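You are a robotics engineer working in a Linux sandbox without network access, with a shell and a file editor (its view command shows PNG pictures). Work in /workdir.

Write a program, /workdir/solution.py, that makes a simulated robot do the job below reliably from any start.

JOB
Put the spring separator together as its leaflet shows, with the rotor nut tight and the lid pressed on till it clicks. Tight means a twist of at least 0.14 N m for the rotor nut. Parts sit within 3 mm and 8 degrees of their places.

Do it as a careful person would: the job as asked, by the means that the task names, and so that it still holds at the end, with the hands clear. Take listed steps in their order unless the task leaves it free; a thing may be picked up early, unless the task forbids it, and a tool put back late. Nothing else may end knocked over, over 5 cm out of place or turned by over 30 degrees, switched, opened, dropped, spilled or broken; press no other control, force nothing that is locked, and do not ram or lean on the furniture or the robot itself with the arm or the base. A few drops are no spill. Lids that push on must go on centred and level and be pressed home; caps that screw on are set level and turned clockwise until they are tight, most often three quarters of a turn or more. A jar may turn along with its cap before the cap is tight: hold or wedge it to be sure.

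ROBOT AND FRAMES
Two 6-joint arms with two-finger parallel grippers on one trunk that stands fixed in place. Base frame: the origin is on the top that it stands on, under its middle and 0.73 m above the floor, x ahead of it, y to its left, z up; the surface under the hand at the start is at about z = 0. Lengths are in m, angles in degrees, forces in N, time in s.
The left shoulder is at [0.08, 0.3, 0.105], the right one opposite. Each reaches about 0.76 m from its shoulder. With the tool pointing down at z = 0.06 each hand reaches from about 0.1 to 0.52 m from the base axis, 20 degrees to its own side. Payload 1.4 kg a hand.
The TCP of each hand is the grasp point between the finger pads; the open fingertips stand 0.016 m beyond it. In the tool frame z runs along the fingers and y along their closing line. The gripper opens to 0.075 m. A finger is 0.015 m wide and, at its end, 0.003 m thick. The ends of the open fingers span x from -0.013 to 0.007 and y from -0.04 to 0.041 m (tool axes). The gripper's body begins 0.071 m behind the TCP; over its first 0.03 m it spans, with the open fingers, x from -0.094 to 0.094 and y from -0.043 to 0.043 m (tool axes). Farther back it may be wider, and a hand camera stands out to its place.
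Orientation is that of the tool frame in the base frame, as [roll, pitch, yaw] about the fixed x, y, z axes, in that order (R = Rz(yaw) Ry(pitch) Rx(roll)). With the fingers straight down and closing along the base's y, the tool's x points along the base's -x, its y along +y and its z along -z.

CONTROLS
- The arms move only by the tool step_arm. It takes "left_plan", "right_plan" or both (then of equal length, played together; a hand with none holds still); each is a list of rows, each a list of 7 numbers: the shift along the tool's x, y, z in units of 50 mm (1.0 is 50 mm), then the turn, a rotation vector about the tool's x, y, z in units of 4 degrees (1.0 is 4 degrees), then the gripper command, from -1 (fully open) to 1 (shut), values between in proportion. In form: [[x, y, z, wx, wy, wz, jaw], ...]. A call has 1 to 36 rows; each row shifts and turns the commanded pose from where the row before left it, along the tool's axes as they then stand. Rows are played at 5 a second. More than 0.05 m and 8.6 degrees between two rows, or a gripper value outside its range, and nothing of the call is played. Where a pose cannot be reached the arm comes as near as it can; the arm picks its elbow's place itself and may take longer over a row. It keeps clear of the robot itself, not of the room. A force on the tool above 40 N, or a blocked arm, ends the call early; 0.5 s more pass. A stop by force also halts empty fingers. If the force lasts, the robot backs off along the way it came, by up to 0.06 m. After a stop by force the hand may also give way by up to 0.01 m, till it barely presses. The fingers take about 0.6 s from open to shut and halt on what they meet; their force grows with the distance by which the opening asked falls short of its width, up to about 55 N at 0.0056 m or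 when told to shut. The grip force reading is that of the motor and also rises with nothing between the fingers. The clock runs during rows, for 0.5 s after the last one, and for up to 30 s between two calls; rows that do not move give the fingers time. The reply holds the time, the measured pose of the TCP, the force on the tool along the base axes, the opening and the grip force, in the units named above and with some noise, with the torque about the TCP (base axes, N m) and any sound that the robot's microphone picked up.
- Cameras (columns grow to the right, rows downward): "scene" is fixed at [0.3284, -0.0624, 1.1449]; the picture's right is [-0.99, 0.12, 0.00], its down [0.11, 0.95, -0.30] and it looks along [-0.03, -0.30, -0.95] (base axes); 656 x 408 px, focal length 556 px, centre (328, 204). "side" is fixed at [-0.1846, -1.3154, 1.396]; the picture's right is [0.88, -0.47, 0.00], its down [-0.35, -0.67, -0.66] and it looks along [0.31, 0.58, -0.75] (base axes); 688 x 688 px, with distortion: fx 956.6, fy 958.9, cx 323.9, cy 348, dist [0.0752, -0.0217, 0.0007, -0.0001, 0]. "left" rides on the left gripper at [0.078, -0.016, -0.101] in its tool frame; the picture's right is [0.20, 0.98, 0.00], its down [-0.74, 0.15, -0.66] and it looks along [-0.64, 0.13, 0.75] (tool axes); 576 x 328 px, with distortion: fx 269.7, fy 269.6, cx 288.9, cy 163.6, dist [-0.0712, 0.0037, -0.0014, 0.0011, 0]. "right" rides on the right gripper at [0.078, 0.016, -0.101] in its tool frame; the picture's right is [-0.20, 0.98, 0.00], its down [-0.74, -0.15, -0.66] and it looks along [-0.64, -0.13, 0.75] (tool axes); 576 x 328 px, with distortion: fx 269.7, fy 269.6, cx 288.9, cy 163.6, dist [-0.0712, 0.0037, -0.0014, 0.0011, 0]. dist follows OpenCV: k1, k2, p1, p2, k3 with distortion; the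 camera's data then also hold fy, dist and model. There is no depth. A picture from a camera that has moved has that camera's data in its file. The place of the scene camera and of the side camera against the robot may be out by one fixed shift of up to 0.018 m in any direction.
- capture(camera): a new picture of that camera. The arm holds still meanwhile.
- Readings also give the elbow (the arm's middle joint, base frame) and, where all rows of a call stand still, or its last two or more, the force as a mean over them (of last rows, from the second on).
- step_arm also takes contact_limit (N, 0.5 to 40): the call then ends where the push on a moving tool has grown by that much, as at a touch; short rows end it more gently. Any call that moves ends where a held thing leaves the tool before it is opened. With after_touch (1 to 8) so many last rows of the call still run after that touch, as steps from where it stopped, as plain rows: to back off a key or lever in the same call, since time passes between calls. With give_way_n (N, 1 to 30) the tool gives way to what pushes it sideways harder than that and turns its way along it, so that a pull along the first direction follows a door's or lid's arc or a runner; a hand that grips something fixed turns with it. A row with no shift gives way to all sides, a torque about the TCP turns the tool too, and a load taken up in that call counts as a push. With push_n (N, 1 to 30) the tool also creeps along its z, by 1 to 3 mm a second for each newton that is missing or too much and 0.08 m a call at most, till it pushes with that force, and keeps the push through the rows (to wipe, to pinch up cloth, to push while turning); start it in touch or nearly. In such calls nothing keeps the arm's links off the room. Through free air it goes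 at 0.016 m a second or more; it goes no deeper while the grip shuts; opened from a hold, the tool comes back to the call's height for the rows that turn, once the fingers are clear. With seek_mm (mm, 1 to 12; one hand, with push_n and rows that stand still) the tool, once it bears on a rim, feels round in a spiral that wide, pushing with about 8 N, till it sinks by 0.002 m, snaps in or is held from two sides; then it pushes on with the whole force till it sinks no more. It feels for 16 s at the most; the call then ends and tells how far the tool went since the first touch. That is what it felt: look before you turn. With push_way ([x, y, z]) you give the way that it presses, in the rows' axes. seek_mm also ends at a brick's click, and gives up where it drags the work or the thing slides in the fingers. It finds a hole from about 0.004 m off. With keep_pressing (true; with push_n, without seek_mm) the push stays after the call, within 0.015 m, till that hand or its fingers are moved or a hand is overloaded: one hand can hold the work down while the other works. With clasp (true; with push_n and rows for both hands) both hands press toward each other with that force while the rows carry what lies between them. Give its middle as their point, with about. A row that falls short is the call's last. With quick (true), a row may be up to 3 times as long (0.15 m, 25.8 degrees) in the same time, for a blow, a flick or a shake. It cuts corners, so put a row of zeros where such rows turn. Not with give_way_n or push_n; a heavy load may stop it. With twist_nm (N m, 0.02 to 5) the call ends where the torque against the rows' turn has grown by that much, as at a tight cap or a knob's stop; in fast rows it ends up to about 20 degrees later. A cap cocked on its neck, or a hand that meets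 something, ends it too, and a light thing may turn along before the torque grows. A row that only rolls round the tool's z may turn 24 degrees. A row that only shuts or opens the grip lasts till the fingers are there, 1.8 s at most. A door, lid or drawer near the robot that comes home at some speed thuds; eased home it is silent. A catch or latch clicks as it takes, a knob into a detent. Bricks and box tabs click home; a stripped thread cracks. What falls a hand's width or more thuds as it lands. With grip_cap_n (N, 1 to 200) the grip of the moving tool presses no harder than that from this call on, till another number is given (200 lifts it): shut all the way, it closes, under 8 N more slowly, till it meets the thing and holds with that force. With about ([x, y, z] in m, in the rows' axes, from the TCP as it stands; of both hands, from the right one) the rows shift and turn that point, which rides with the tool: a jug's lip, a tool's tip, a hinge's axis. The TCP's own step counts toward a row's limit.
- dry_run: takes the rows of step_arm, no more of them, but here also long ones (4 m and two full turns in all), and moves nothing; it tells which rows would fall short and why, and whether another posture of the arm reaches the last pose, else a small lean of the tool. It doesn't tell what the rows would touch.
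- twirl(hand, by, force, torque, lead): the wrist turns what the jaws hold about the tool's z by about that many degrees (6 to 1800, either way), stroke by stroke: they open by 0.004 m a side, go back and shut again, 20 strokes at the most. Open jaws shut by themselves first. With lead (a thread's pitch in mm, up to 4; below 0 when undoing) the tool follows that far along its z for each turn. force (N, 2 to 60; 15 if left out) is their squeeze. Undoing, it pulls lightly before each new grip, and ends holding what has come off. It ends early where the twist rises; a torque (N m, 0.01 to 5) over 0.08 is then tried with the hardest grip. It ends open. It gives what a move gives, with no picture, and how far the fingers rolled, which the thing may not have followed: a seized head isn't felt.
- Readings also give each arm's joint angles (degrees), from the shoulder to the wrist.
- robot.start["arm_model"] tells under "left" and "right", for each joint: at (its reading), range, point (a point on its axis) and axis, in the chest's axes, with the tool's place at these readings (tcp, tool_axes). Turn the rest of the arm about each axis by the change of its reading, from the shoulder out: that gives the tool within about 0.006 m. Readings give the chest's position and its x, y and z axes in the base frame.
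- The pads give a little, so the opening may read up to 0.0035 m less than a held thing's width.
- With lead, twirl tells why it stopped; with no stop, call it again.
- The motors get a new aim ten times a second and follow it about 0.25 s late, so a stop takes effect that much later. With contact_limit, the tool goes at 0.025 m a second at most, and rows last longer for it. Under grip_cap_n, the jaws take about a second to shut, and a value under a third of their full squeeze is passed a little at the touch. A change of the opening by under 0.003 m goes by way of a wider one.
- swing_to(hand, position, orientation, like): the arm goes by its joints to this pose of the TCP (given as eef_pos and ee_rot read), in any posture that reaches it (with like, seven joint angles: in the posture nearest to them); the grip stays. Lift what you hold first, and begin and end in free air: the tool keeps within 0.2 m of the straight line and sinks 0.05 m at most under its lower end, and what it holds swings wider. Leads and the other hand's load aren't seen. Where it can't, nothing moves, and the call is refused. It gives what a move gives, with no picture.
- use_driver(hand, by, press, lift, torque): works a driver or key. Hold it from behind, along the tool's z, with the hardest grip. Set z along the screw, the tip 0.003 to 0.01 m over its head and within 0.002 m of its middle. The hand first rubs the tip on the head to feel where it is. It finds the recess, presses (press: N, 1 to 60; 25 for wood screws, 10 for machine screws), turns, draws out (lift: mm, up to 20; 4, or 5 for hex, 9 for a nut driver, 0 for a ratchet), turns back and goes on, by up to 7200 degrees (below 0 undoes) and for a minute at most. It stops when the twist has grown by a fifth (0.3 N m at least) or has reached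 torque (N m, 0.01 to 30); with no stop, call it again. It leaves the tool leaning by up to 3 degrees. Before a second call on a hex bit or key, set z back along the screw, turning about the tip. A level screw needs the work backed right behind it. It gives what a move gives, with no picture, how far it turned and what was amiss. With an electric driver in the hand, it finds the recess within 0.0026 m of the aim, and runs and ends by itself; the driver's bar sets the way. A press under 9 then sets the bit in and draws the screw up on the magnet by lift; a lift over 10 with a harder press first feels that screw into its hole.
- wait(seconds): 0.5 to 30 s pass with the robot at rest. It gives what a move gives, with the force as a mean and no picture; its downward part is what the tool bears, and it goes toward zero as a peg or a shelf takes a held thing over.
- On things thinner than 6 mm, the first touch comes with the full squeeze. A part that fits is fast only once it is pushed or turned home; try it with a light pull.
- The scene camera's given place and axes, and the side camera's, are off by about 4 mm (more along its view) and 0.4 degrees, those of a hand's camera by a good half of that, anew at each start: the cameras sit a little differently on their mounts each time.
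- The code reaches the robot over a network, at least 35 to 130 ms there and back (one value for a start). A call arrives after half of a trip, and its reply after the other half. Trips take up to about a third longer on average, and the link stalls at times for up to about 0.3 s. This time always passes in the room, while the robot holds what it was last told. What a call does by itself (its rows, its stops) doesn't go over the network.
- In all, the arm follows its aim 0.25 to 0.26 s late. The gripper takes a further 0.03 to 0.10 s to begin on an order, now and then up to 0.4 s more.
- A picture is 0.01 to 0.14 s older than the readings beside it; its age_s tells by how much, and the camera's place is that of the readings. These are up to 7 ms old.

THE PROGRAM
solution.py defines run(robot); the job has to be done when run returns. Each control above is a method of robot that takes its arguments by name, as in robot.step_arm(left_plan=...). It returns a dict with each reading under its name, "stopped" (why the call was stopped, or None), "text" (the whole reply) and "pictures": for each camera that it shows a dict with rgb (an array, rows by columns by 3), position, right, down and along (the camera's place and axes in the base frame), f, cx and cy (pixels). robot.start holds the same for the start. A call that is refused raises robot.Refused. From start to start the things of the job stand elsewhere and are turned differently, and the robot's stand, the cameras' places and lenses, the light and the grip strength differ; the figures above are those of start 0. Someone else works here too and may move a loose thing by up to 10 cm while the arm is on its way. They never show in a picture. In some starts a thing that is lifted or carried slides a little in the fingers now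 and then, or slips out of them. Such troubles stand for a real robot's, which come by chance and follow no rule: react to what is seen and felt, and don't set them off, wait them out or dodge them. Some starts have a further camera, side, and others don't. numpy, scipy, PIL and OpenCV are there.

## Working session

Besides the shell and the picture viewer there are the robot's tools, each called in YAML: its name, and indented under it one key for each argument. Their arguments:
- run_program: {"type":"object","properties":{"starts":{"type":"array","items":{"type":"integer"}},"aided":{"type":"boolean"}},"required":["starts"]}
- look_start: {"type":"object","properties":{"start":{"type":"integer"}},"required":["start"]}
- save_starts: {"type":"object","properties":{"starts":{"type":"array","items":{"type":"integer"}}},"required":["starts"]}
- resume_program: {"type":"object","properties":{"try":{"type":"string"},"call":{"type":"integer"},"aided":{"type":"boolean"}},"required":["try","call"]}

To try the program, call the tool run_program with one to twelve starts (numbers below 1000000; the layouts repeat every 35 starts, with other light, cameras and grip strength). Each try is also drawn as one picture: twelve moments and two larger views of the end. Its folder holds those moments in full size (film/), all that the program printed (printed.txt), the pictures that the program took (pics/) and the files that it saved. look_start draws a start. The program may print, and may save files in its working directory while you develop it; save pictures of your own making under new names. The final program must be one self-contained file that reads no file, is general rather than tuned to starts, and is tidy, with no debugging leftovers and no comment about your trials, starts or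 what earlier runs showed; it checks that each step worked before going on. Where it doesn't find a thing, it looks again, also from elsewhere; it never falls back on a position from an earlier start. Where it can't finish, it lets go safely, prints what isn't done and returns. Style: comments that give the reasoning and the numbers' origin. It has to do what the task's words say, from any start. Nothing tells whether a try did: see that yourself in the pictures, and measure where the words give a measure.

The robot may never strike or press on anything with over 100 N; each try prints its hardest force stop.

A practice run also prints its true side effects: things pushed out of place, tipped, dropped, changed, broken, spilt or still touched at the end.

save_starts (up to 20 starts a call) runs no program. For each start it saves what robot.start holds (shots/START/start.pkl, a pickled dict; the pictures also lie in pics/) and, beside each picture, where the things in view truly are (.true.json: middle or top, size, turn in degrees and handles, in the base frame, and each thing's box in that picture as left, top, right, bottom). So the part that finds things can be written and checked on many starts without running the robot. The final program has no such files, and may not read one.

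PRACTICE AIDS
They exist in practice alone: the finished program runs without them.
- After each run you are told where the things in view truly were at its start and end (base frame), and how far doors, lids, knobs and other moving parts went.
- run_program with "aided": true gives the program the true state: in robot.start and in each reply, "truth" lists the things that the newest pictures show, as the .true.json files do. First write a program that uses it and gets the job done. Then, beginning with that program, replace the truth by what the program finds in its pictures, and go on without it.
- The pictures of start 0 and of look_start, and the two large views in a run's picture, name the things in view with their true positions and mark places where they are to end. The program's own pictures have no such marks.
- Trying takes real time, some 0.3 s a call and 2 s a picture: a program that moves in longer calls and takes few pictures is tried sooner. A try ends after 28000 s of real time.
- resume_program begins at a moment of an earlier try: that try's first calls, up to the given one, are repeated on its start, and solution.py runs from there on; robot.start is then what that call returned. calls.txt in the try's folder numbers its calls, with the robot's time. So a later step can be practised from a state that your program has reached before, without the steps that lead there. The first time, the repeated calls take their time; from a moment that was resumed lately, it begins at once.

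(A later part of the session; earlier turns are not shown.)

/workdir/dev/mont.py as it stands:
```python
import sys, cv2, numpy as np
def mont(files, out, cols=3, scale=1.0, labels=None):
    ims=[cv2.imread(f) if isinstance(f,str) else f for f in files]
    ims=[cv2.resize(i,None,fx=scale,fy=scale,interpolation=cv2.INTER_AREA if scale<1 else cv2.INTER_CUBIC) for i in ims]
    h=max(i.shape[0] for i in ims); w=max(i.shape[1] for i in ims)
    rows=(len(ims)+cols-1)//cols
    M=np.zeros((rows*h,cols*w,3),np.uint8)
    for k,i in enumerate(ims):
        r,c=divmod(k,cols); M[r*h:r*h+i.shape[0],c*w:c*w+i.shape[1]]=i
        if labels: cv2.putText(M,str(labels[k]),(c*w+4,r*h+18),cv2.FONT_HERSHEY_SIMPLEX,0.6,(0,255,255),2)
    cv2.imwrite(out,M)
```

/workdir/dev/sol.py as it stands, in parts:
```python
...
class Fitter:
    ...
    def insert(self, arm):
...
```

```bash
cd /workdir; grep -v -E "^(way|\[|search)" runs/010_start12/log.txt | cut -c1-170 | head -150
```

```text
look scene 
look side base 0.50  rest 0.51 h cup 0.59 rotor 0.56 r nut 0.45 drum 0.40 lid 0.70
look right base 0.45  rest 0.47 h cup 0.76 drum 0.60  gate 0.51 lid 0.43 opper 0.58
    track rotor nut share 0.35 merit 0.26 chi 3.3
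look right base 0.56  rest 0.46 h cup 0.74  gate 0.55 lid 0.48
look right base 0.57 h cup 0.71 rotor 0.59 r nut 0.49 drum 0.46
look right base 0.56 h cup 0.55 rotor 0.71 r nut 0.67 drum 0.44
look right base 0.54  rest 0.57 h cup 0.74 r nut 0.37  gate 0.48 lid 0.71
    track base share 0.69 merit 0.49 chi 55.0
look right  rest 0.53 h cup 0.64  gate 0.53
look right base 0.52  rest 0.56 h cup 0.56
ERRAND right catch cup seat w 55 gap 71 t 42.1
look right base 0.52  rest 0.55 h cup 0.70
at part [-0.04  0.62 -0.41 -0.16 -0.01 -0.15]
shut 52.8 60.2 [ 0.09  0.23 -0.51 -0.07  0.08  0.05]
look right base 0.49 h cup 0.64
shifted [ 0.17  0.09 -0.03  0.12 -0.23 -0.  ]
grip [-0.04  0.59  0.58 -0.19 -0.1  -0.05]
look right base 0.53  rest 0.55
  load catch cup merit 0.74 share 0.69 moved [-0.78  0.28 -0.29  0.06  0.18 -0.11] chi 219.2 open 52.8
look right base 0.55
  load catch cup merit 0.75 share 0.69 moved [-0.61  0.32 -0.5   0.34  0.35 -0.12] chi 215.9 open 52.8
   guide 18.5 [ 1.09  0.62 19.45 -0.03  0.01  0.04] lag [ 0.96  1.73  0.12 -0.04 -0.15  0.03] F [-0.8 -0.3  1. ]  
look right base 0.51
  load catch cup merit 0.75 share 0.69 moved [-0.55  0.35 -0.54  0.34  0.35 -0.14] chi 202.3 open 52.8
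   guide 11.5 [-0.84 -1.12 12.34 -0.07  0.1   0.06] lag [-0.22  0.45  0.97 -0.1  -0.05  0.08] F [1.6 0.6 1.1]  
   guide 9.5 [ 0.42 -0.73  9.74  0.03 -0.07  0.06] lag [ 0.45  0.07  1.21 -0.05 -0.15  0.12] F [-0.4  0.5  1.2]  
   guide 8.5 [ 0.45 -0.72  9.05 -0.02  0.02  0.06] lag [ 0.77 -0.42  1.76 -0.07 -0.11  0.17] F [-0.8  0.7 -0.4]  
   guide 8.0 [-0.31 -0.47  7.15 -0.02  0.02  0.06] lag [ 0.31 -0.66  0.91 -0.09 -0.1   0.21] F [-0.6 -0.6  0.1]  
   guide 8.0 [-0.35 -0.14  7.44 -0.12 -0.04 -0.13] lag [ 0.06 -0.64  0.35 -0.2  -0.14  0.06] F [ 1.9 -0.1 -0.1]  
   guide 6.5 [-0.33  0.08  5.04 -0.07 -0.13 -0.14] lag [-0.18 -0.5   1.6  -0.23 -0.26 -0.04] F [ 1.   0.4 -0.3]  
   guide 6.5 [-0.19  0.2   1.57  0.01  0.15 -0.14] lag [-0.28 -0.31  1.53 -0.2  -0.07 -0.14] F [-0.4  0.2 -0.1]  
   guide 2.0 [-0.48 -0.19  1.69 -0.04  0.23 -0.14] lag [-0.7  -0.55  1.22 -0.24  0.12 -0.23] F [-1.  -0.1 -0.9]  
   guide 0.0 [ 1.21 -0.24  0.28  0.17 -0.1   0.16] lag [ 0.64 -0.72  2.59 -0.06 -0.05 -0.03] F [1.9 1.3 1. ]  
   guide 0.0 [ 0.89  0.21  0.06  0.22 -0.19  0.26] lag [ 1.16 -0.42  4.79  0.1  -0.21  0.18] F [2.2 0.5 3.9]  
   guide 0.0 [ 0.03  1.04 -0.05  0.16 -0.11  0.06] lag [ 0.92  0.58  4.89  0.19 -0.26  0.16] F [-0.7 -0.6  3.1]  
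look right base 0.51
  load catch cup merit 0.72 share 0.58 moved [-0.3   0.42 -0.83  0.33  0.64 -0.17] chi 189.0 open 52.8
look right base 0.49 h cup 0.75
released catch cup [ 0.11  0.29  0.91  0.46  0.31 -0.  ]
ERRAND right rotor seat w 20 gap 36 t 76.6
    track base share 0.22 merit 0.34 chi 23.8
look right rotor 0.62 r nut 0.45 drum 0.47
at part [-0.1   0.56  0.15 -0.13 -0.1   0.11]
shut 18.700000000000003 59.7 [ 0.37  0.39  0.42 -0.16  0.01  0.01]
    track base share 0.16 merit 0.24 chi 24.5
    track rotor nut share 1.00 merit 0.33 chi 9.2
look right rotor 0.62 drum 0.52
shifted [-0.59  0.27  0.01  0.11  0.02 -0.47]
grip [-0.07  0.35 -0.48  0.19 -0.07  0.45]
    track base share 0.19 merit 0.31 chi 22.9
look right drum 0.51
  load rotor merit 0.62 share 0.65 moved [ 0.4   0.87 -0.29 -0.07  0.18 -0.02] chi 302.1 open 18.7
look right base 0.57 h cup 0.71 drum 0.42
  load rotor merit 0.61 share 0.65 moved [ 0.31  0.83 -0.07 -0.38  0.21 -0.23] chi 291.2 open 18.7
   guide 41.0 [-0.42  0.12 40.32  0.    0.02 -0.05] lag [-1.88 -0.26  0.2  -0.2  -0.06  0.  ] F [ 0.   0.1 -0.4]  
   guide 39.0 [-0.12  0.5  39.01  0.    0.02 -0.05] lag [-1.87  0.19  0.21 -0.2  -0.05 -0.03] F [-0.1  1.1  1.1]  
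   guide 38.0 [ 0.43 -1.07 36.84 -0.06  0.09 -0.05] lag [-1.41 -1.03 -0.94 -0.27  0.03 -0.07] F [-2.8 -2.2 -1.2]  
   guide 37.5 [ 0.47 -0.9  37.24 -0.13  0.02 -0.08] lag [-1.07 -1.62 -1.2  -0.38  0.03 -0.13] F [-1.7 -3.  -2.5]  
   guide 37.5 [-0.13  0.18 38.02  0.    0.02  0.05] lag [-1.34 -1.17 -0.69 -0.34  0.04 -0.06] F [-1.2 -2.  -1.1]  
   guide 36.0 [ 0.59  0.61 33.81  0.07 -0.05  0.05] lag [-0.7  -0.62 -0.21 -0.27 -0.02 -0.02] F [0.3 0.4 0.3]  
   guide 36.0 [ 0.37  0.63 28.1   0.    0.02  0.05] lag [-0.5  -0.17 -0.71 -0.29  0.01  0.01] F [0.6 0.1 0.4]  
   guide 27.0 [-0.16 -0.64 25.12 -0.21  0.09  0.02] lag [-0.77 -1.   -2.59 -0.5   0.1   0.02] F [1.8 1.  2. ]  
   guide 25.0 [ 0.14 -0.57 25.21 -0.07  0.09 -0.05] lag [-0.58 -1.39 -2.38 -0.51  0.16 -0.04] F [ 2.5  1.6 -0.1]  
   guide 24.0 [-0.06 -0.37 25.21 -0.07  0.09  0.05] lag [-0.68 -1.59 -1.17 -0.56  0.22  0.02] F [0.1 0.8 0.1]  
   guide 22.0 [-0.18  0.51 20.89 -0.07 -0.05  0.02] lag [-0.84 -0.97 -0.32 -0.61  0.14  0.03] F [1.3 1.8 1.3]  
   guide 22.0 [ 0.77 -0.2  14.61  0.    0.02 -0.05] lag [-0.01 -1.33 -1.28 -0.59  0.17 -0.02] F [2.5 3.8 0.8]  
   guide 2.0 [-0.54 -0.67  1.31 -0.07  0.09  0.05] lag [-0.78 -1.94 -1.97 -0.66  0.25  0.04] F [1.7 2.3 0.7]  
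   guide 0.0 [ 0.26 -0.22 -0.69  0.14 -0.12 -0.05] lag [-0.36 -1.96  1.99 -0.5   0.1  -0.02] F [0.4 0.5 1.9]  
   guide 0.0 [ 0.41 -0.36 -0.8   0.28 -0.26 -0.04] lag [-0.02 -2.26  4.9  -0.26 -0.13 -0.05] F [1.2 2.3 4.7]  
   guide 0.0 [-0.08  0.03 -0.81  0.28 -0.26  0.06] lag [-0.22 -2.12  4.99 -0.07 -0.32  0.02] F [1.4 1.  3.6]  
look right base 0.54 h cup 0.81 drum 0.37
  load rotor merit 0.63 share 0.63 moved [ 0.3   0.85 -0.3  -0.1  -0.25 -0.28] chi 227.8 open 18.7
look right base 0.54 h cup 0.81 rotor 0.59 drum 0.49
released rotor [-0.19  0.43 -0.33  0.19 -0.46  0.44]
look scene base 0.54  rest 0.52 h cup 0.54 rotor 0.64 drum 0.76  gate 0.61 lid 0.76 opper 0.69
look side base 0.52  rest 0.53 h cup 0.62 rotor 0.56 r nut 0.53 drum 0.43  gate 0.59 lid 0.63
ERRAND right rotor nut seat w 23.6 gap 39.6 t 116.7
look right base 0.39  rest 0.44 h cup 0.74 rotor 0.53 r nut 0.48 drum 0.42
ERRAND right rotor nut seat w 23.6 gap 39.6 t 124.0
look right base 0.39 rotor 0.69 r nut 0.65 drum 0.61 lid 0.60
at part [-0.13 -0.05  0.45  0.03 -0.02 -0.02]
shut 24.0 59.9 [-0.46  5.37  0.71 -1.04  0.08  0.27]
look right rotor 0.54 drum 0.50 lid 0.59
shifted [-0. -0.  0. -0.  0.  0.]
grip [ 0.71 -5.36 -0.75  1.05 -0.07 -0.28]
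look right base 0.40 rotor 0.67 drum 0.56 lid 0.60
  load rotor nut merit 0.11 share 0.50 moved [-1.25  0.7  -0.43  0.07 -0.29 -0.27] chi 40.9 open 24.0
look right base 0.57  rest 0.47 h cup 0.39 rotor 0.62 drum 0.64  gate 0.51 opper 0.58
  load rotor nut merit 0.13 share 0.60 moved [-7.04  1.38  0.16  1.04 -2.14 -0.75] chi 1065.3 open 24.0
   guide 15.0 [ 1.16  1.21 11.49  0.15 -0.08 -0.12] lag [ 1.89  1.23 -3.93  0.35  0.01  0.15] F [1.6 1.5 0. ]  
   guide 13.0 [ 0.37  0.62 14.26  0.13  0.02 -0.22] lag [ 1.91  1.48 -2.66  0.43  0.05 -0.03] F [-1.5 -1.6 -2.1]  
   guide 12.0 [-0.37  0.04 13.99 -0.04  0.28 -0.12] lag [ 1.44  1.32 -0.67  0.35  0.32 -0.09] F [2.  0.9 1. ]  
   guide 11.5 [ 0.1   0.25 11.49  0.18 -0.18 -0.21] lag [ 1.65  1.55 -0.68  0.55  0.06 -0.27] F [-0.9 -0.4 -0.4]  
   guide 11.5 [-0.29  0.25 11.86  0.13 -0.    0.28] lag [ 1.34  1.72 -0.31  0.62  0.12  0.08] F [-1.6 -1.7 -0.9]  
   guide 8.0 [-1.25 -0.23 10.38 -0.51  0.04 -0.03] lag [ 0.18  1.41  2.51  0.07  0.16 -0.04] F [1.6 1.9 1.9]  
   guide 8.0 [-1.06 -0.44 10.36 -0.66  0.62  0.06] lag [-0.5   1.04  4.98 -0.43  0.76  0.03] F [3.7 4.1 6.3]  
   guide 8.0 [-0.56 -1.22  9.87 -0.21  0.13 -0.13] lag [-0.74 -0.06  4.51 -0.44  0.71 -0.11] F [-4.2 -5.6 -2. ]  
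   guide 8.0 [-0.88 -0.98 10.17 -0.3   0.11 -0.23] lag [-1.44 -0.68  5.3  -0.68  0.77 -0.3 ] F [1.1 0.5 2.9]  
able -240 228 at [-0.88 -0.98 10.17 -0.3   0.11 -0.23]
Traceback (most recent call last):
  File "solution.py", line 1652, in run
    try: main(robot)
         ~~~~^^^^^^^
  File "solution.py", line 1619, in main
    fitter.fit(part)
    ~~~~~~~~~~^^^^^^
  File "solution.py", line 1607, in fit
    self.insert(arm)
    ~~~~~~~~~~~^^^^^
  File "solution.py", line 1578, in insert
    self.screw(arm, seat, hold.gap)
    ~~~~~~~~~~^^^^^^^^^^^^^^^^^^^^^
  File "solution.py", line 1551, in screw
    arm.play(arm.joints_for(seat @ shift(z * Z) @ turn(Z, yaw - np.array([6, 12, 18])) @ inverse(arm.grip)))
    ~~~~~~~~^^^^^^^^^^^^^^^^^^^^^^^^^^^^^^^^^^^^^^^^^^^^^^^^^^^^^^^^^^^^^^^^^^^^^^^^^^^^^^^^^^^^^^^^^^^^^^^^
  File "solution.py", line 781, in play
    raise Setback('the %s arm does not reach that far' % self.name)
<run_path>.Setback: the right arm does not reach that far
```

```bash
cd /workdir; cat > dev/pics.py <<'E'
import sys,pickle,cv2,numpy as np,glob
sys.path.insert(0,'/workdir/dev')
from mont import mont
def load(run):
    return pickle.load(open(glob.glob('/workdir/runs/%03d_*/rec.pkl'%int(run))[0],'rb'))
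def image(calls,n):
    p=list(calls[n-1][2]['pictures'].values())[0]; return cv2.imdecode(p['rgb'],1)[...,::-1].copy()
if __name__=='__main__':
    s,c=load(sys.argv[1]); ns=list(map(int,sys.argv[2:]))
    mont([image(c,n) for n in ns],'/workdir/dev/m.png',cols=2 if len(ns)<5 else 3,scale=1.3 if len(ns)<5 else 1,labels=ns)
E
grep -n -A22 "ERRAND right rotor nut" runs/010_start12/log.txt | grep -E "\[[0-9]+\]|shut|load" | head; python3 - <<'E'
import sys; sys.path.insert(0,'/workdir/dev')
from pics import *
s,c=load(10)
for i in range(92,108):
    n,k,r=c[i]
    print(i+1,n,len(k.get('right_plan',[])),r.get('right_eef_pos'),r.get('right_ee_rot'),r.get('right_ft_force'),r.get('right_opening'),[t['centre'] for t in r.get('truth',[]) if t['name']=='rotor nut'])
E
```

```text
129-[90]
133-[92]
136-shut 24.0 59.9 [-0.46  5.37  0.71 -1.04  0.08  0.27]
137-[106]
141-[108]
143-  load rotor nut merit 0.11 share 0.50 moved [-1.25  0.7  -0.43  0.07 -0.29 -0.27] chi 40.9 open 24.0
145-[110]
147-  load rotor nut merit 0.13 share 0.60 moved [-7.04  1.38  0.16  1.04 -2.14 -0.75] chi 1065.3 open 24.0
93 step_arm 2 [0.2548, 0.0393, 0.0446] [-179.5, 2.7, -75.1] [-1.2, -1.9, 0.7] 0.0398 [[0.261, 0.035, 0.007]]
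94 step_arm 1 [0.2551, 0.0394, 0.0393] [-179.4, 2.7, -75.1] [-0.4, 0.8, 1.4] 0.0398 [[0.261, 0.035, 0.007]]
95 step_arm 1 [0.2567, 0.0397, 0.0338] [-179.8, 2.2, -75.1] [-1.8, -3.3, -1.2] 0.0398 [[0.261, 0.035, 0.007]]
96 step_arm 1 [0.2571, 0.042, 0.0373] [-179.6, 2.5, -75.1] [-1.6, -2.6, -0.5] 0.0398 [[0.261, 0.035, 0.007]]
97 step_arm 1 [0.2583, 0.0417, 0.037] [-179.6, 2.5, -75.1] [-1.1, -1.2, 0.3] 0.0398 [[0.261, 0.035, 0.007]]
98 step_arm 1 [0.2567, 0.0398, 0.0346] [179.9, 2.0, -74.9] [-3.5, -9.3, -1.8] 0.0398 [[0.261, 0.035, 0.007]]
99 step_arm 1 [0.2589, 0.0401, 0.034] [-180.0, 2.3, -75.0] [-1.6, -2.1, -0.2] 0.0398 [[0.261, 0.035, 0.007]]
100 step_arm 1 [0.2588, 0.0409, 0.036] [-179.7, 2.3, -75.1] [4.6, 8.0, 0.0] 0.0398 [[0.261, 0.035, 0.007]]
101 step_arm 3 [0.2581, 0.0405, 0.0235] [-179.4, 2.5, -75.1] [4.2, 6.7, 0.9] 0.0398 [[0.261, 0.035, 0.007]]
102 step_arm 1 [0.2571, 0.0406, 0.0212] [-180.0, 2.1, -75.0] [-2.0, -4.0, -0.2] 0.0398 [[0.261, 0.035, 0.007]]
103 step_arm 1 [0.2577, 0.0416, 0.0202] [-179.7, 2.4, -75.0] [-0.3, 2.0, 0.5] 0.0398 [[0.261, 0.035, 0.007]]
104 step_arm 1 [0.2573, 0.0412, 0.0218] [-179.7, 2.4, -75.0] [1.0, 2.1, 0.4] 0.0398 [[0.261, 0.035, 0.007]]
105 step_arm 3 [0.2519, 0.0401, 0.0215] [179.2, 2.3, -75.3] [-1.3, 0.5, -1.1] 0.024 [[0.255, 0.037, 0.007]]
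106 capture 0 None None None None [[0.255, 0.037, 0.007]]
107 step_arm 6 [0.2541, 0.0414, 0.0482] [179.4, 2.4, -75.0] [-1.3, -1.2, -3.2] 0.024 [[0.257, 0.039, 0.034]]
108 capture 0 None None None None [[0.257, 0.039, 0.034]]
```

```bash
cd /workdir; python3 dev/pics.py 10 92 106 108 110; python3 - <<'E'
import sys; sys.path.insert(0,'/workdir/dev')
from pics import *
s,c=load(10)
print(c[104][1]); print(c[104][2]['text'][-600:])
E
```

```text
{'right_plan': [[-3.855403454920747e-05, 7.236612814153886e-05, 2.857259778416221e-05, -0.00010902890900417089, 1.5734492620069227e-05, 6.550445591791832e-06, 1.0], [0.0, 1.1368683772161603e-15, 7.105427357601002e-17, -2.176729848384009e-17, -3.4567656203558886e-17, 2.0614929746924077e-16, 1.0], [0.0, 1.1368683772161603e-15, 7.105427357601002e-17, -2.176729848384009e-17, -3.4567656203558886e-17, 2.0614929746924077e-16, 1.0]]}
rce: 0.1
left_joint angles: [0.0, -34.9, 0.0, 115.4, 74.8, 89.9, -0.2]
left_elbow: [-0.071, 0.3, 0.3209]
right_eef_pos: [0.2519, 0.0401, 0.0215]
right_ee_rot: [179.2, 2.3, -75.3]
right_ft_force: [-1.3, 0.5, -1.1]
right_mean force: [-0.53, -0.52, 0.02]
right_ft_torque: [-0.03, 0.08, -0.02]
right_opening: 0.024
right_gripper_force: 59.9
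right_joint angles: [63.9, 35.3, 0.0, 81.6, 61.9, 87.9, -40.9]
right_elbow: [0.1361, -0.145, 0.321]
right joints allow a turn about the tool's z of: [160.0, -70.0]
chest position: [-0.0, -0.0, 0.105]
chest axes: [[1.0, 0.0, 0.0], [0.0, 1.0, 0.0], [0.0, 0.0, 1.0]]
```

View /workdir/dev/m.png

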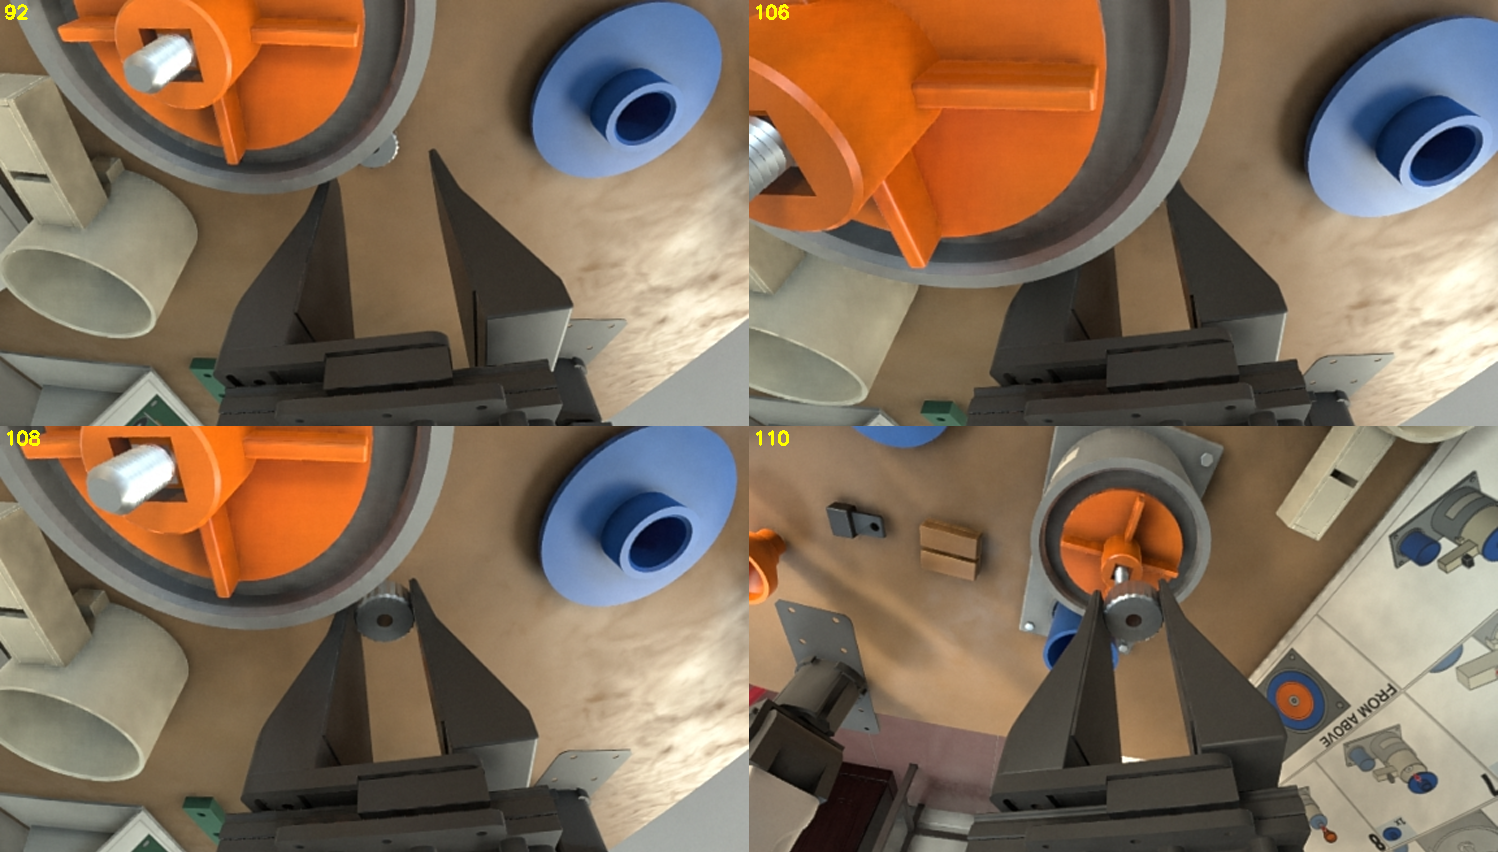

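```bash
cd /workdir && ls && wc -l src/*.py && cat src/p1_math.py src/p2_shapes.py
```

```text
dev
pics
runs
shots
solution.py
src
start0
   89 src/p1_math.py
  190 src/p2_shapes.py
  264 src/p3_view.py
  277 src/p4_arm.py
  170 src/p5_world.py
  159 src/p6_look.py
  252 src/p7_plan.py
  219 src/p8_work.py
   36 src/p9_debug.py
 1656 total
"""Put the spring separator together: cup, rotor, nut, drum, gate, lid, hopper.

The program keeps a model of every part and fits it to the edges in its
pictures. The same fits tell how far each arm truly is from its readings, which
is what lets it enter fits of under a millimetre.

Lengths are in mm and angles in degrees, except in the calls to the robot.
Poses are 4 x 4 matrices; most helpers also take stacks of them.
"""
from functools import cached_property
from itertools import product
from typing import NamedTuple

import cv2
import numpy as np
from scipy.spatial import ConvexHull
from scipy.spatial.transform import Rotation

X, Y, Z = np.eye(3)


class Setback(Exception):
    """A step did not work; the caller may look again and retry."""


# ---------------------------------------------------------------- poses

def motion(twist):
    """The pose with this shift (first three) and rotation vector (last three)."""
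    twist = np.asarray(twist, float)
    T = np.zeros(twist.shape[:-1] + (4, 4))
    turns = Rotation.from_rotvec(twist[..., 3:].reshape(-1, 3), degrees=True)
    T[..., :3, :3] = turns.as_matrix().reshape(twist.shape[:-1] + (3, 3))
    T[..., :3, 3] = twist[..., :3]
    T[..., 3, 3] = 1
    return T


def twist_of(T):
    turns = Rotation.from_matrix(T[..., :3, :3].reshape(-1, 3, 3)).as_rotvec(degrees=True)
    return np.concatenate([T[..., :3, 3], turns.reshape(T.shape[:-2] + (3,))], -1)


def shift(by):
    by = np.asarray(by, float)
    return motion(np.concatenate([by, 0 * by], -1))


def turn(axis, angle):
    by = np.asarray(angle, float)[..., None] * axis
    return motion(np.concatenate([0 * by, by], -1))


def frame(axes, metres):
    """The pose with these three axes (rounded, so made square again) at this place."""
    T = shift(1000 * np.asarray(metres))
    T[:3, :3] = Rotation.from_matrix(np.transpose(axes)).as_matrix()
    return T


def inverse(T):
    return np.linalg.inv(T)


def apply(T, points):
    return points @ np.swapaxes(T[..., :3, :3], -1, -2) + T[..., None, :3, 3]


def length(v):
    return np.linalg.norm(v, axis=-1)


def unit(v):
    return v / np.maximum(length(v), 1e-12)[..., None]


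def angle_between(a, b):
    return np.degrees(np.arccos(np.clip((a * b).sum(-1), -1, 1)))


def between(A, B, parts):
    """Poses on the straight way from A to B, at these parts of it."""
    step = twist_of(inverse(A) @ B)
    return A @ motion(np.multiply.outer(parts, step))


DOWN = turn(Y, 180)  # fingers down, closing along y, the camera toward -x


# ---------------------------------------------------------------- shapes

class Shape:
    """Turned profiles and convex blocks, with points along their sharp edges."""

    def __init__(self, pitch=2.0):
        self.pitch = pitch
        self.points, self.tangents = np.zeros((0, 3)), np.zeros((0, 3))
        self.cones = np.zeros((0, 6))  # centre x, y, then r, z at both ends
        self.profiles, self.blocks = [], []
        self.low, self.high = np.full(3, np.inf), np.full(3, -np.inf)

    def _edge(self, points, tangents):
        self.points = np.vstack([self.points, points])
        self.tangents = np.vstack([self.tangents, np.broadcast_to(tangents, points.shape)])

    def _enclose(self, corners):
        self.low = np.minimum(self.low, np.min(corners, 0))
        self.high = np.maximum(self.high, np.max(corners, 0))

    def lines(self, corners):
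        for a, b in zip(np.array(corners[:-1], float), np.array(corners[1:], float)):
            n = max(1, round(length(b - a) / self.pitch))
            self._edge(a + np.outer((np.arange(n) + 0.5) / n, b - a), unit(b - a))
        return self

    def loop(self, corners):
        return self.lines(corners + corners[:1])

    def turned(self, profile, at=(0, 0), smooth=(), gap=0):
        """A closed (r, z) profile; its corners are edges, but for `smooth` ones and a `gap` toward +x."""
        self.profiles.append((np.array(at), np.array(profile, float)))
        for i, ((r, z), end) in enumerate(zip(profile, profile[1:] + profile[:1])):
            self._enclose([(at[0] - r, at[1] - r, z), (at[0] + r, at[1] + r, z)])
            if r or end[0]:
                self.cones = np.vstack([self.cones, [*at, r, z, *end]])
            if r and i not in smooth:
                n = max(12, round(2 * np.pi * r / self.pitch))
                a = np.radians(gap + (360 - 2 * gap) * (np.arange(n) + 0.5) / n)
                self._edge(np.c_[at[0] + r * np.cos(a), at[1] + r * np.sin(a), z + 0 * a],
                           np.c_[-np.sin(a), np.cos(a), 0 * a])
        return self

    def block(self, corners):
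        self._enclose(corners)
        self.blocks.append(np.unique(ConvexHull(corners).equations.round(6), axis=0))
        return self

    def box(self, xs, ys, zs, yaw=0):
        corners = apply(turn(Z, yaw), np.array([(x, y, z) for x in xs for y in ys for z in zs], float))
        for i in range(8):
            for bit in (1, 2, 4):
                if not i & bit:
                    self.lines([corners[i], corners[i + bit]])
        return self.block(corners)

    @property
    def middle(self):
        return (self.low + self.high) / 2

    @property
    def radius(self):
        return length(self.high - self.low) / 2

    def edges(self, eye):
        """The sharp edges and the flanks of the round walls, as seen from `eye`."""
        points, tangents = [self.points], [self.tangents]
        for x, y, r0, z0, r1, z1 in self.cones[self.cones[:, 5] - self.cones[:, 3] > 2]:
            slope = (r1 - r0) / (z1 - z0)
            cosine = (r0 + slope * (eye[2] - z0)) / np.hypot(eye[0] - x, eye[1] - y)
            if abs(cosine) < 1:
                z = np.arange(z0 + self.pitch / 2, z1, self.pitch) - z0
                for a in np.arctan2(eye[1] - y, eye[0] - x) + np.arccos(cosine) * np.array([-1, 1]):
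                    out = np.array([np.cos(a), np.sin(a), 0])
                    points.append([x, y, z0] + r0 * out + np.outer(z, Z + slope * out))
                    tangents.append(np.tile(unit(Z + slope * out), (len(z), 1)))
        return np.vstack(points), np.vstack(tangents)

    def hides(self, eye, points):
        """Which points have this shape between them and the eye."""
        way, far = unit(points - eye), length(points - eye) - 0.8
        hidden = np.zeros(len(points), bool)
        with np.errstate(all='ignore'):
            for x, y, r0, z0, r1, z1 in self.cones:
                ex, ey = eye[0] - x, eye[1] - y
                if z0 == z1:
                    t = (z0 - eye[2]) / way[:, 2]
                    r = np.hypot(ex + t * way[:, 0], ey + t * way[:, 1])
                    hidden |= (t > 0) & (t < far) & ((r - r0) * (r - r1) < 0)
                    continue
                slope = (r1 - r0) / (z1 - z0)
                r = r0 + slope * (eye[2] - z0)
                a = 1 - (1 + slope ** 2) * way[:, 2] ** 2
                b = way @ [ex, ey, -slope * r]
                root = np.sqrt(b * b - a * (ex * ex + ey * ey - r * r))
                for t in ((-b - root) / a, (-b + root) / a):
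                    z = eye[2] + t * way[:, 2]
                    hidden |= (t > 0) & (t < far) & ((z - z0) * (z - z1) < 0)
            for planes in self.blocks:
                slant = way @ planes[:, :3].T
                t = -(planes[:, :3] @ eye + planes[:, 3]) / slant
                enter, leave = np.where(slant < 0, t, 0).max(1), np.where(slant > 0, t, np.inf).min(1)
                hidden |= (enter < leave) & (enter < far)
        return hidden

    def distance(self, points):
        """How far the points are outside the shape (negative inside)."""
        best = np.full(len(points), np.inf)
        for at, a in self.profiles:
            p = np.c_[length(points[:, :2] - at), points[:, 2]][:, None] - a
            side = np.roll(a, -1, 0) - a
            along = np.clip((p * side).sum(-1) / (side * side).sum(-1), 0, 1)
            crosses = (p[..., 1] >= 0) != (p[..., 1] >= side[:, 1])
            left = (side[:, 0] * p[..., 1] - side[:, 1] * p[..., 0]) * side[:, 1] > 0
            inside = (crosses & left).sum(1) % 2
            best = np.minimum(best, length(p - along[..., None] * side).min(1) * (1 - 2 * inside))
        for planes in self.blocks:
            d = points @ planes[:, :3].T + planes[:, 3]
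            best = np.minimum(best, length(np.maximum(d, 0)) + np.minimum(d.max(1), 0))
        return best


# The sizes were measured on the parts by fitting these models to close pictures
# from many sides. Each model stands upright, with z = 0 at its foot.

def base_shape():
    """The origin is under the shaft; +x points to the cup's ring and the notch."""
    s = Shape().box((-54.2, 134.2), (-51.6, 51.6), (0, 5.5))
    s.turned([(0, 5.5), (47, 5.5), (47, 78), (42.7, 78), (41, 76), (41, 70), (0, 70)], smooth=(4,), gap=12)
    for y in (-1, 1):
        s.lines([(41.9, 8.1 * y, 78), (46.2, 8.9 * y, 78)])
        for x in (-45.3, 125.3):
            s.turned([(0, 5.5), (3.5, 5.5), (3.5, 8.5), (0, 8.5)], at=(x, 42.7 * y), smooth=(1,))
    s.turned([(26, 5.5), (30.5, 5.5), (30.5, 12), (27.5, 12), (26, 10)], at=(98, 0), smooth=(3,))
    s.turned([(0, 70), (9, 70), (9, 73), (0, 73)])
    s.box((-4, 4), (-4, 4), (73, 95))
    return s.turned([(0, 95), (3, 95), (3, 108.8), (0, 108.8)])


def cup_shape():
    return Shape().turned([(0, 0), (24.6, 0), (27.5, 55), (24.4, 55), (21.5, 3), (0, 3)], smooth=(4,))


def rotor_shape():
    s = Shape(1.5).turned([(0, 0), (32, 0), (32, 3.9), (10, 3.9), (10, 25.8), (0, 25.8)])
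    s.loop([(4.36 * x, 4.36 * y, 25.8) for x, y in ((1, 1), (-1, 1), (-1, -1), (1, -1))])
    for yaw in (0, 90, 180, 270):
        s.box((9, 30.9), (-1.4, 1.4), (3.9, 12.7), yaw)
    return s


def nut_shape():
    return Shape(1.2).turned([(3.1, 0), (11.8, 0), (11.8, 13.7), (3.1, 13.7)], smooth=(0,))


def drum_shape():
    """+x runs along the chute; the key sits under its root."""
    s = Shape().turned([(37.5, 0), (40, 0), (40, 62), (37.5, 62)])
    s.box((38, 104), (-12, 12), (26, 47.5)).box((38, 47.1), (-6.6, 6.6), (0, 14))
    return s.loop([(68 + 2.2 * x, 9.1 * y, 47.5) for x, y in ((1, 1), (-1, 1), (-1, -1), (1, -1))])


def gate_shape():
    """The blade is thin along x and has an eye near its end."""
    s = Shape(1.2).box((-5.6, 5.6), (-10.8, 10.8), (21.7, 37)).box((-1.5, 1.5), (-8.3, 8.3), (0, 21.7))
    for x in (-1.5, 1.5):
        s.loop([(x, 3.3 * np.cos(a), 6.3 + 3.3 * np.sin(a)) for a in np.arange(12) * np.pi / 6])
    return s


def lid_shape():
    return Shape().turned([(11.3, 0), (36, 0), (36, 7.2), (42, 7.2), (42, 11), (16, 11), (16, 27),
                           (12.5, 27), (11.3, 25.4)], smooth=(0, 2, 7))


def hopper_shape():
    return Shape(1.5).turned([(7.6, 0), (10.2, 0), (10.2, 14.5), (14.8, 14.5), (14.8, 18.6), (28, 36),
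                              (28, 46), (24.9, 46), (24.9, 36), (7.6, 18.9)], smooth=(0, 2, 4))


def rest_shape():
    return Shape().box((-19.8, 19.8), (1.75, 17.9), (0, 13.8)).box((-19.8, 19.8), (-17.9, -1.75), (0, 13.8))


def leaflet_shape():
    """An A3 sheet that leans back toward +x on its stand; the origin is under its lower edge."""
    sheet = [(0, -210, 1), (0, 210, 1), (135, 210, 265), (135, -210, 265)]
    return Shape(8).loop(sheet).block(sheet + [(193, -210, 0), (193, 210, 0)])
```

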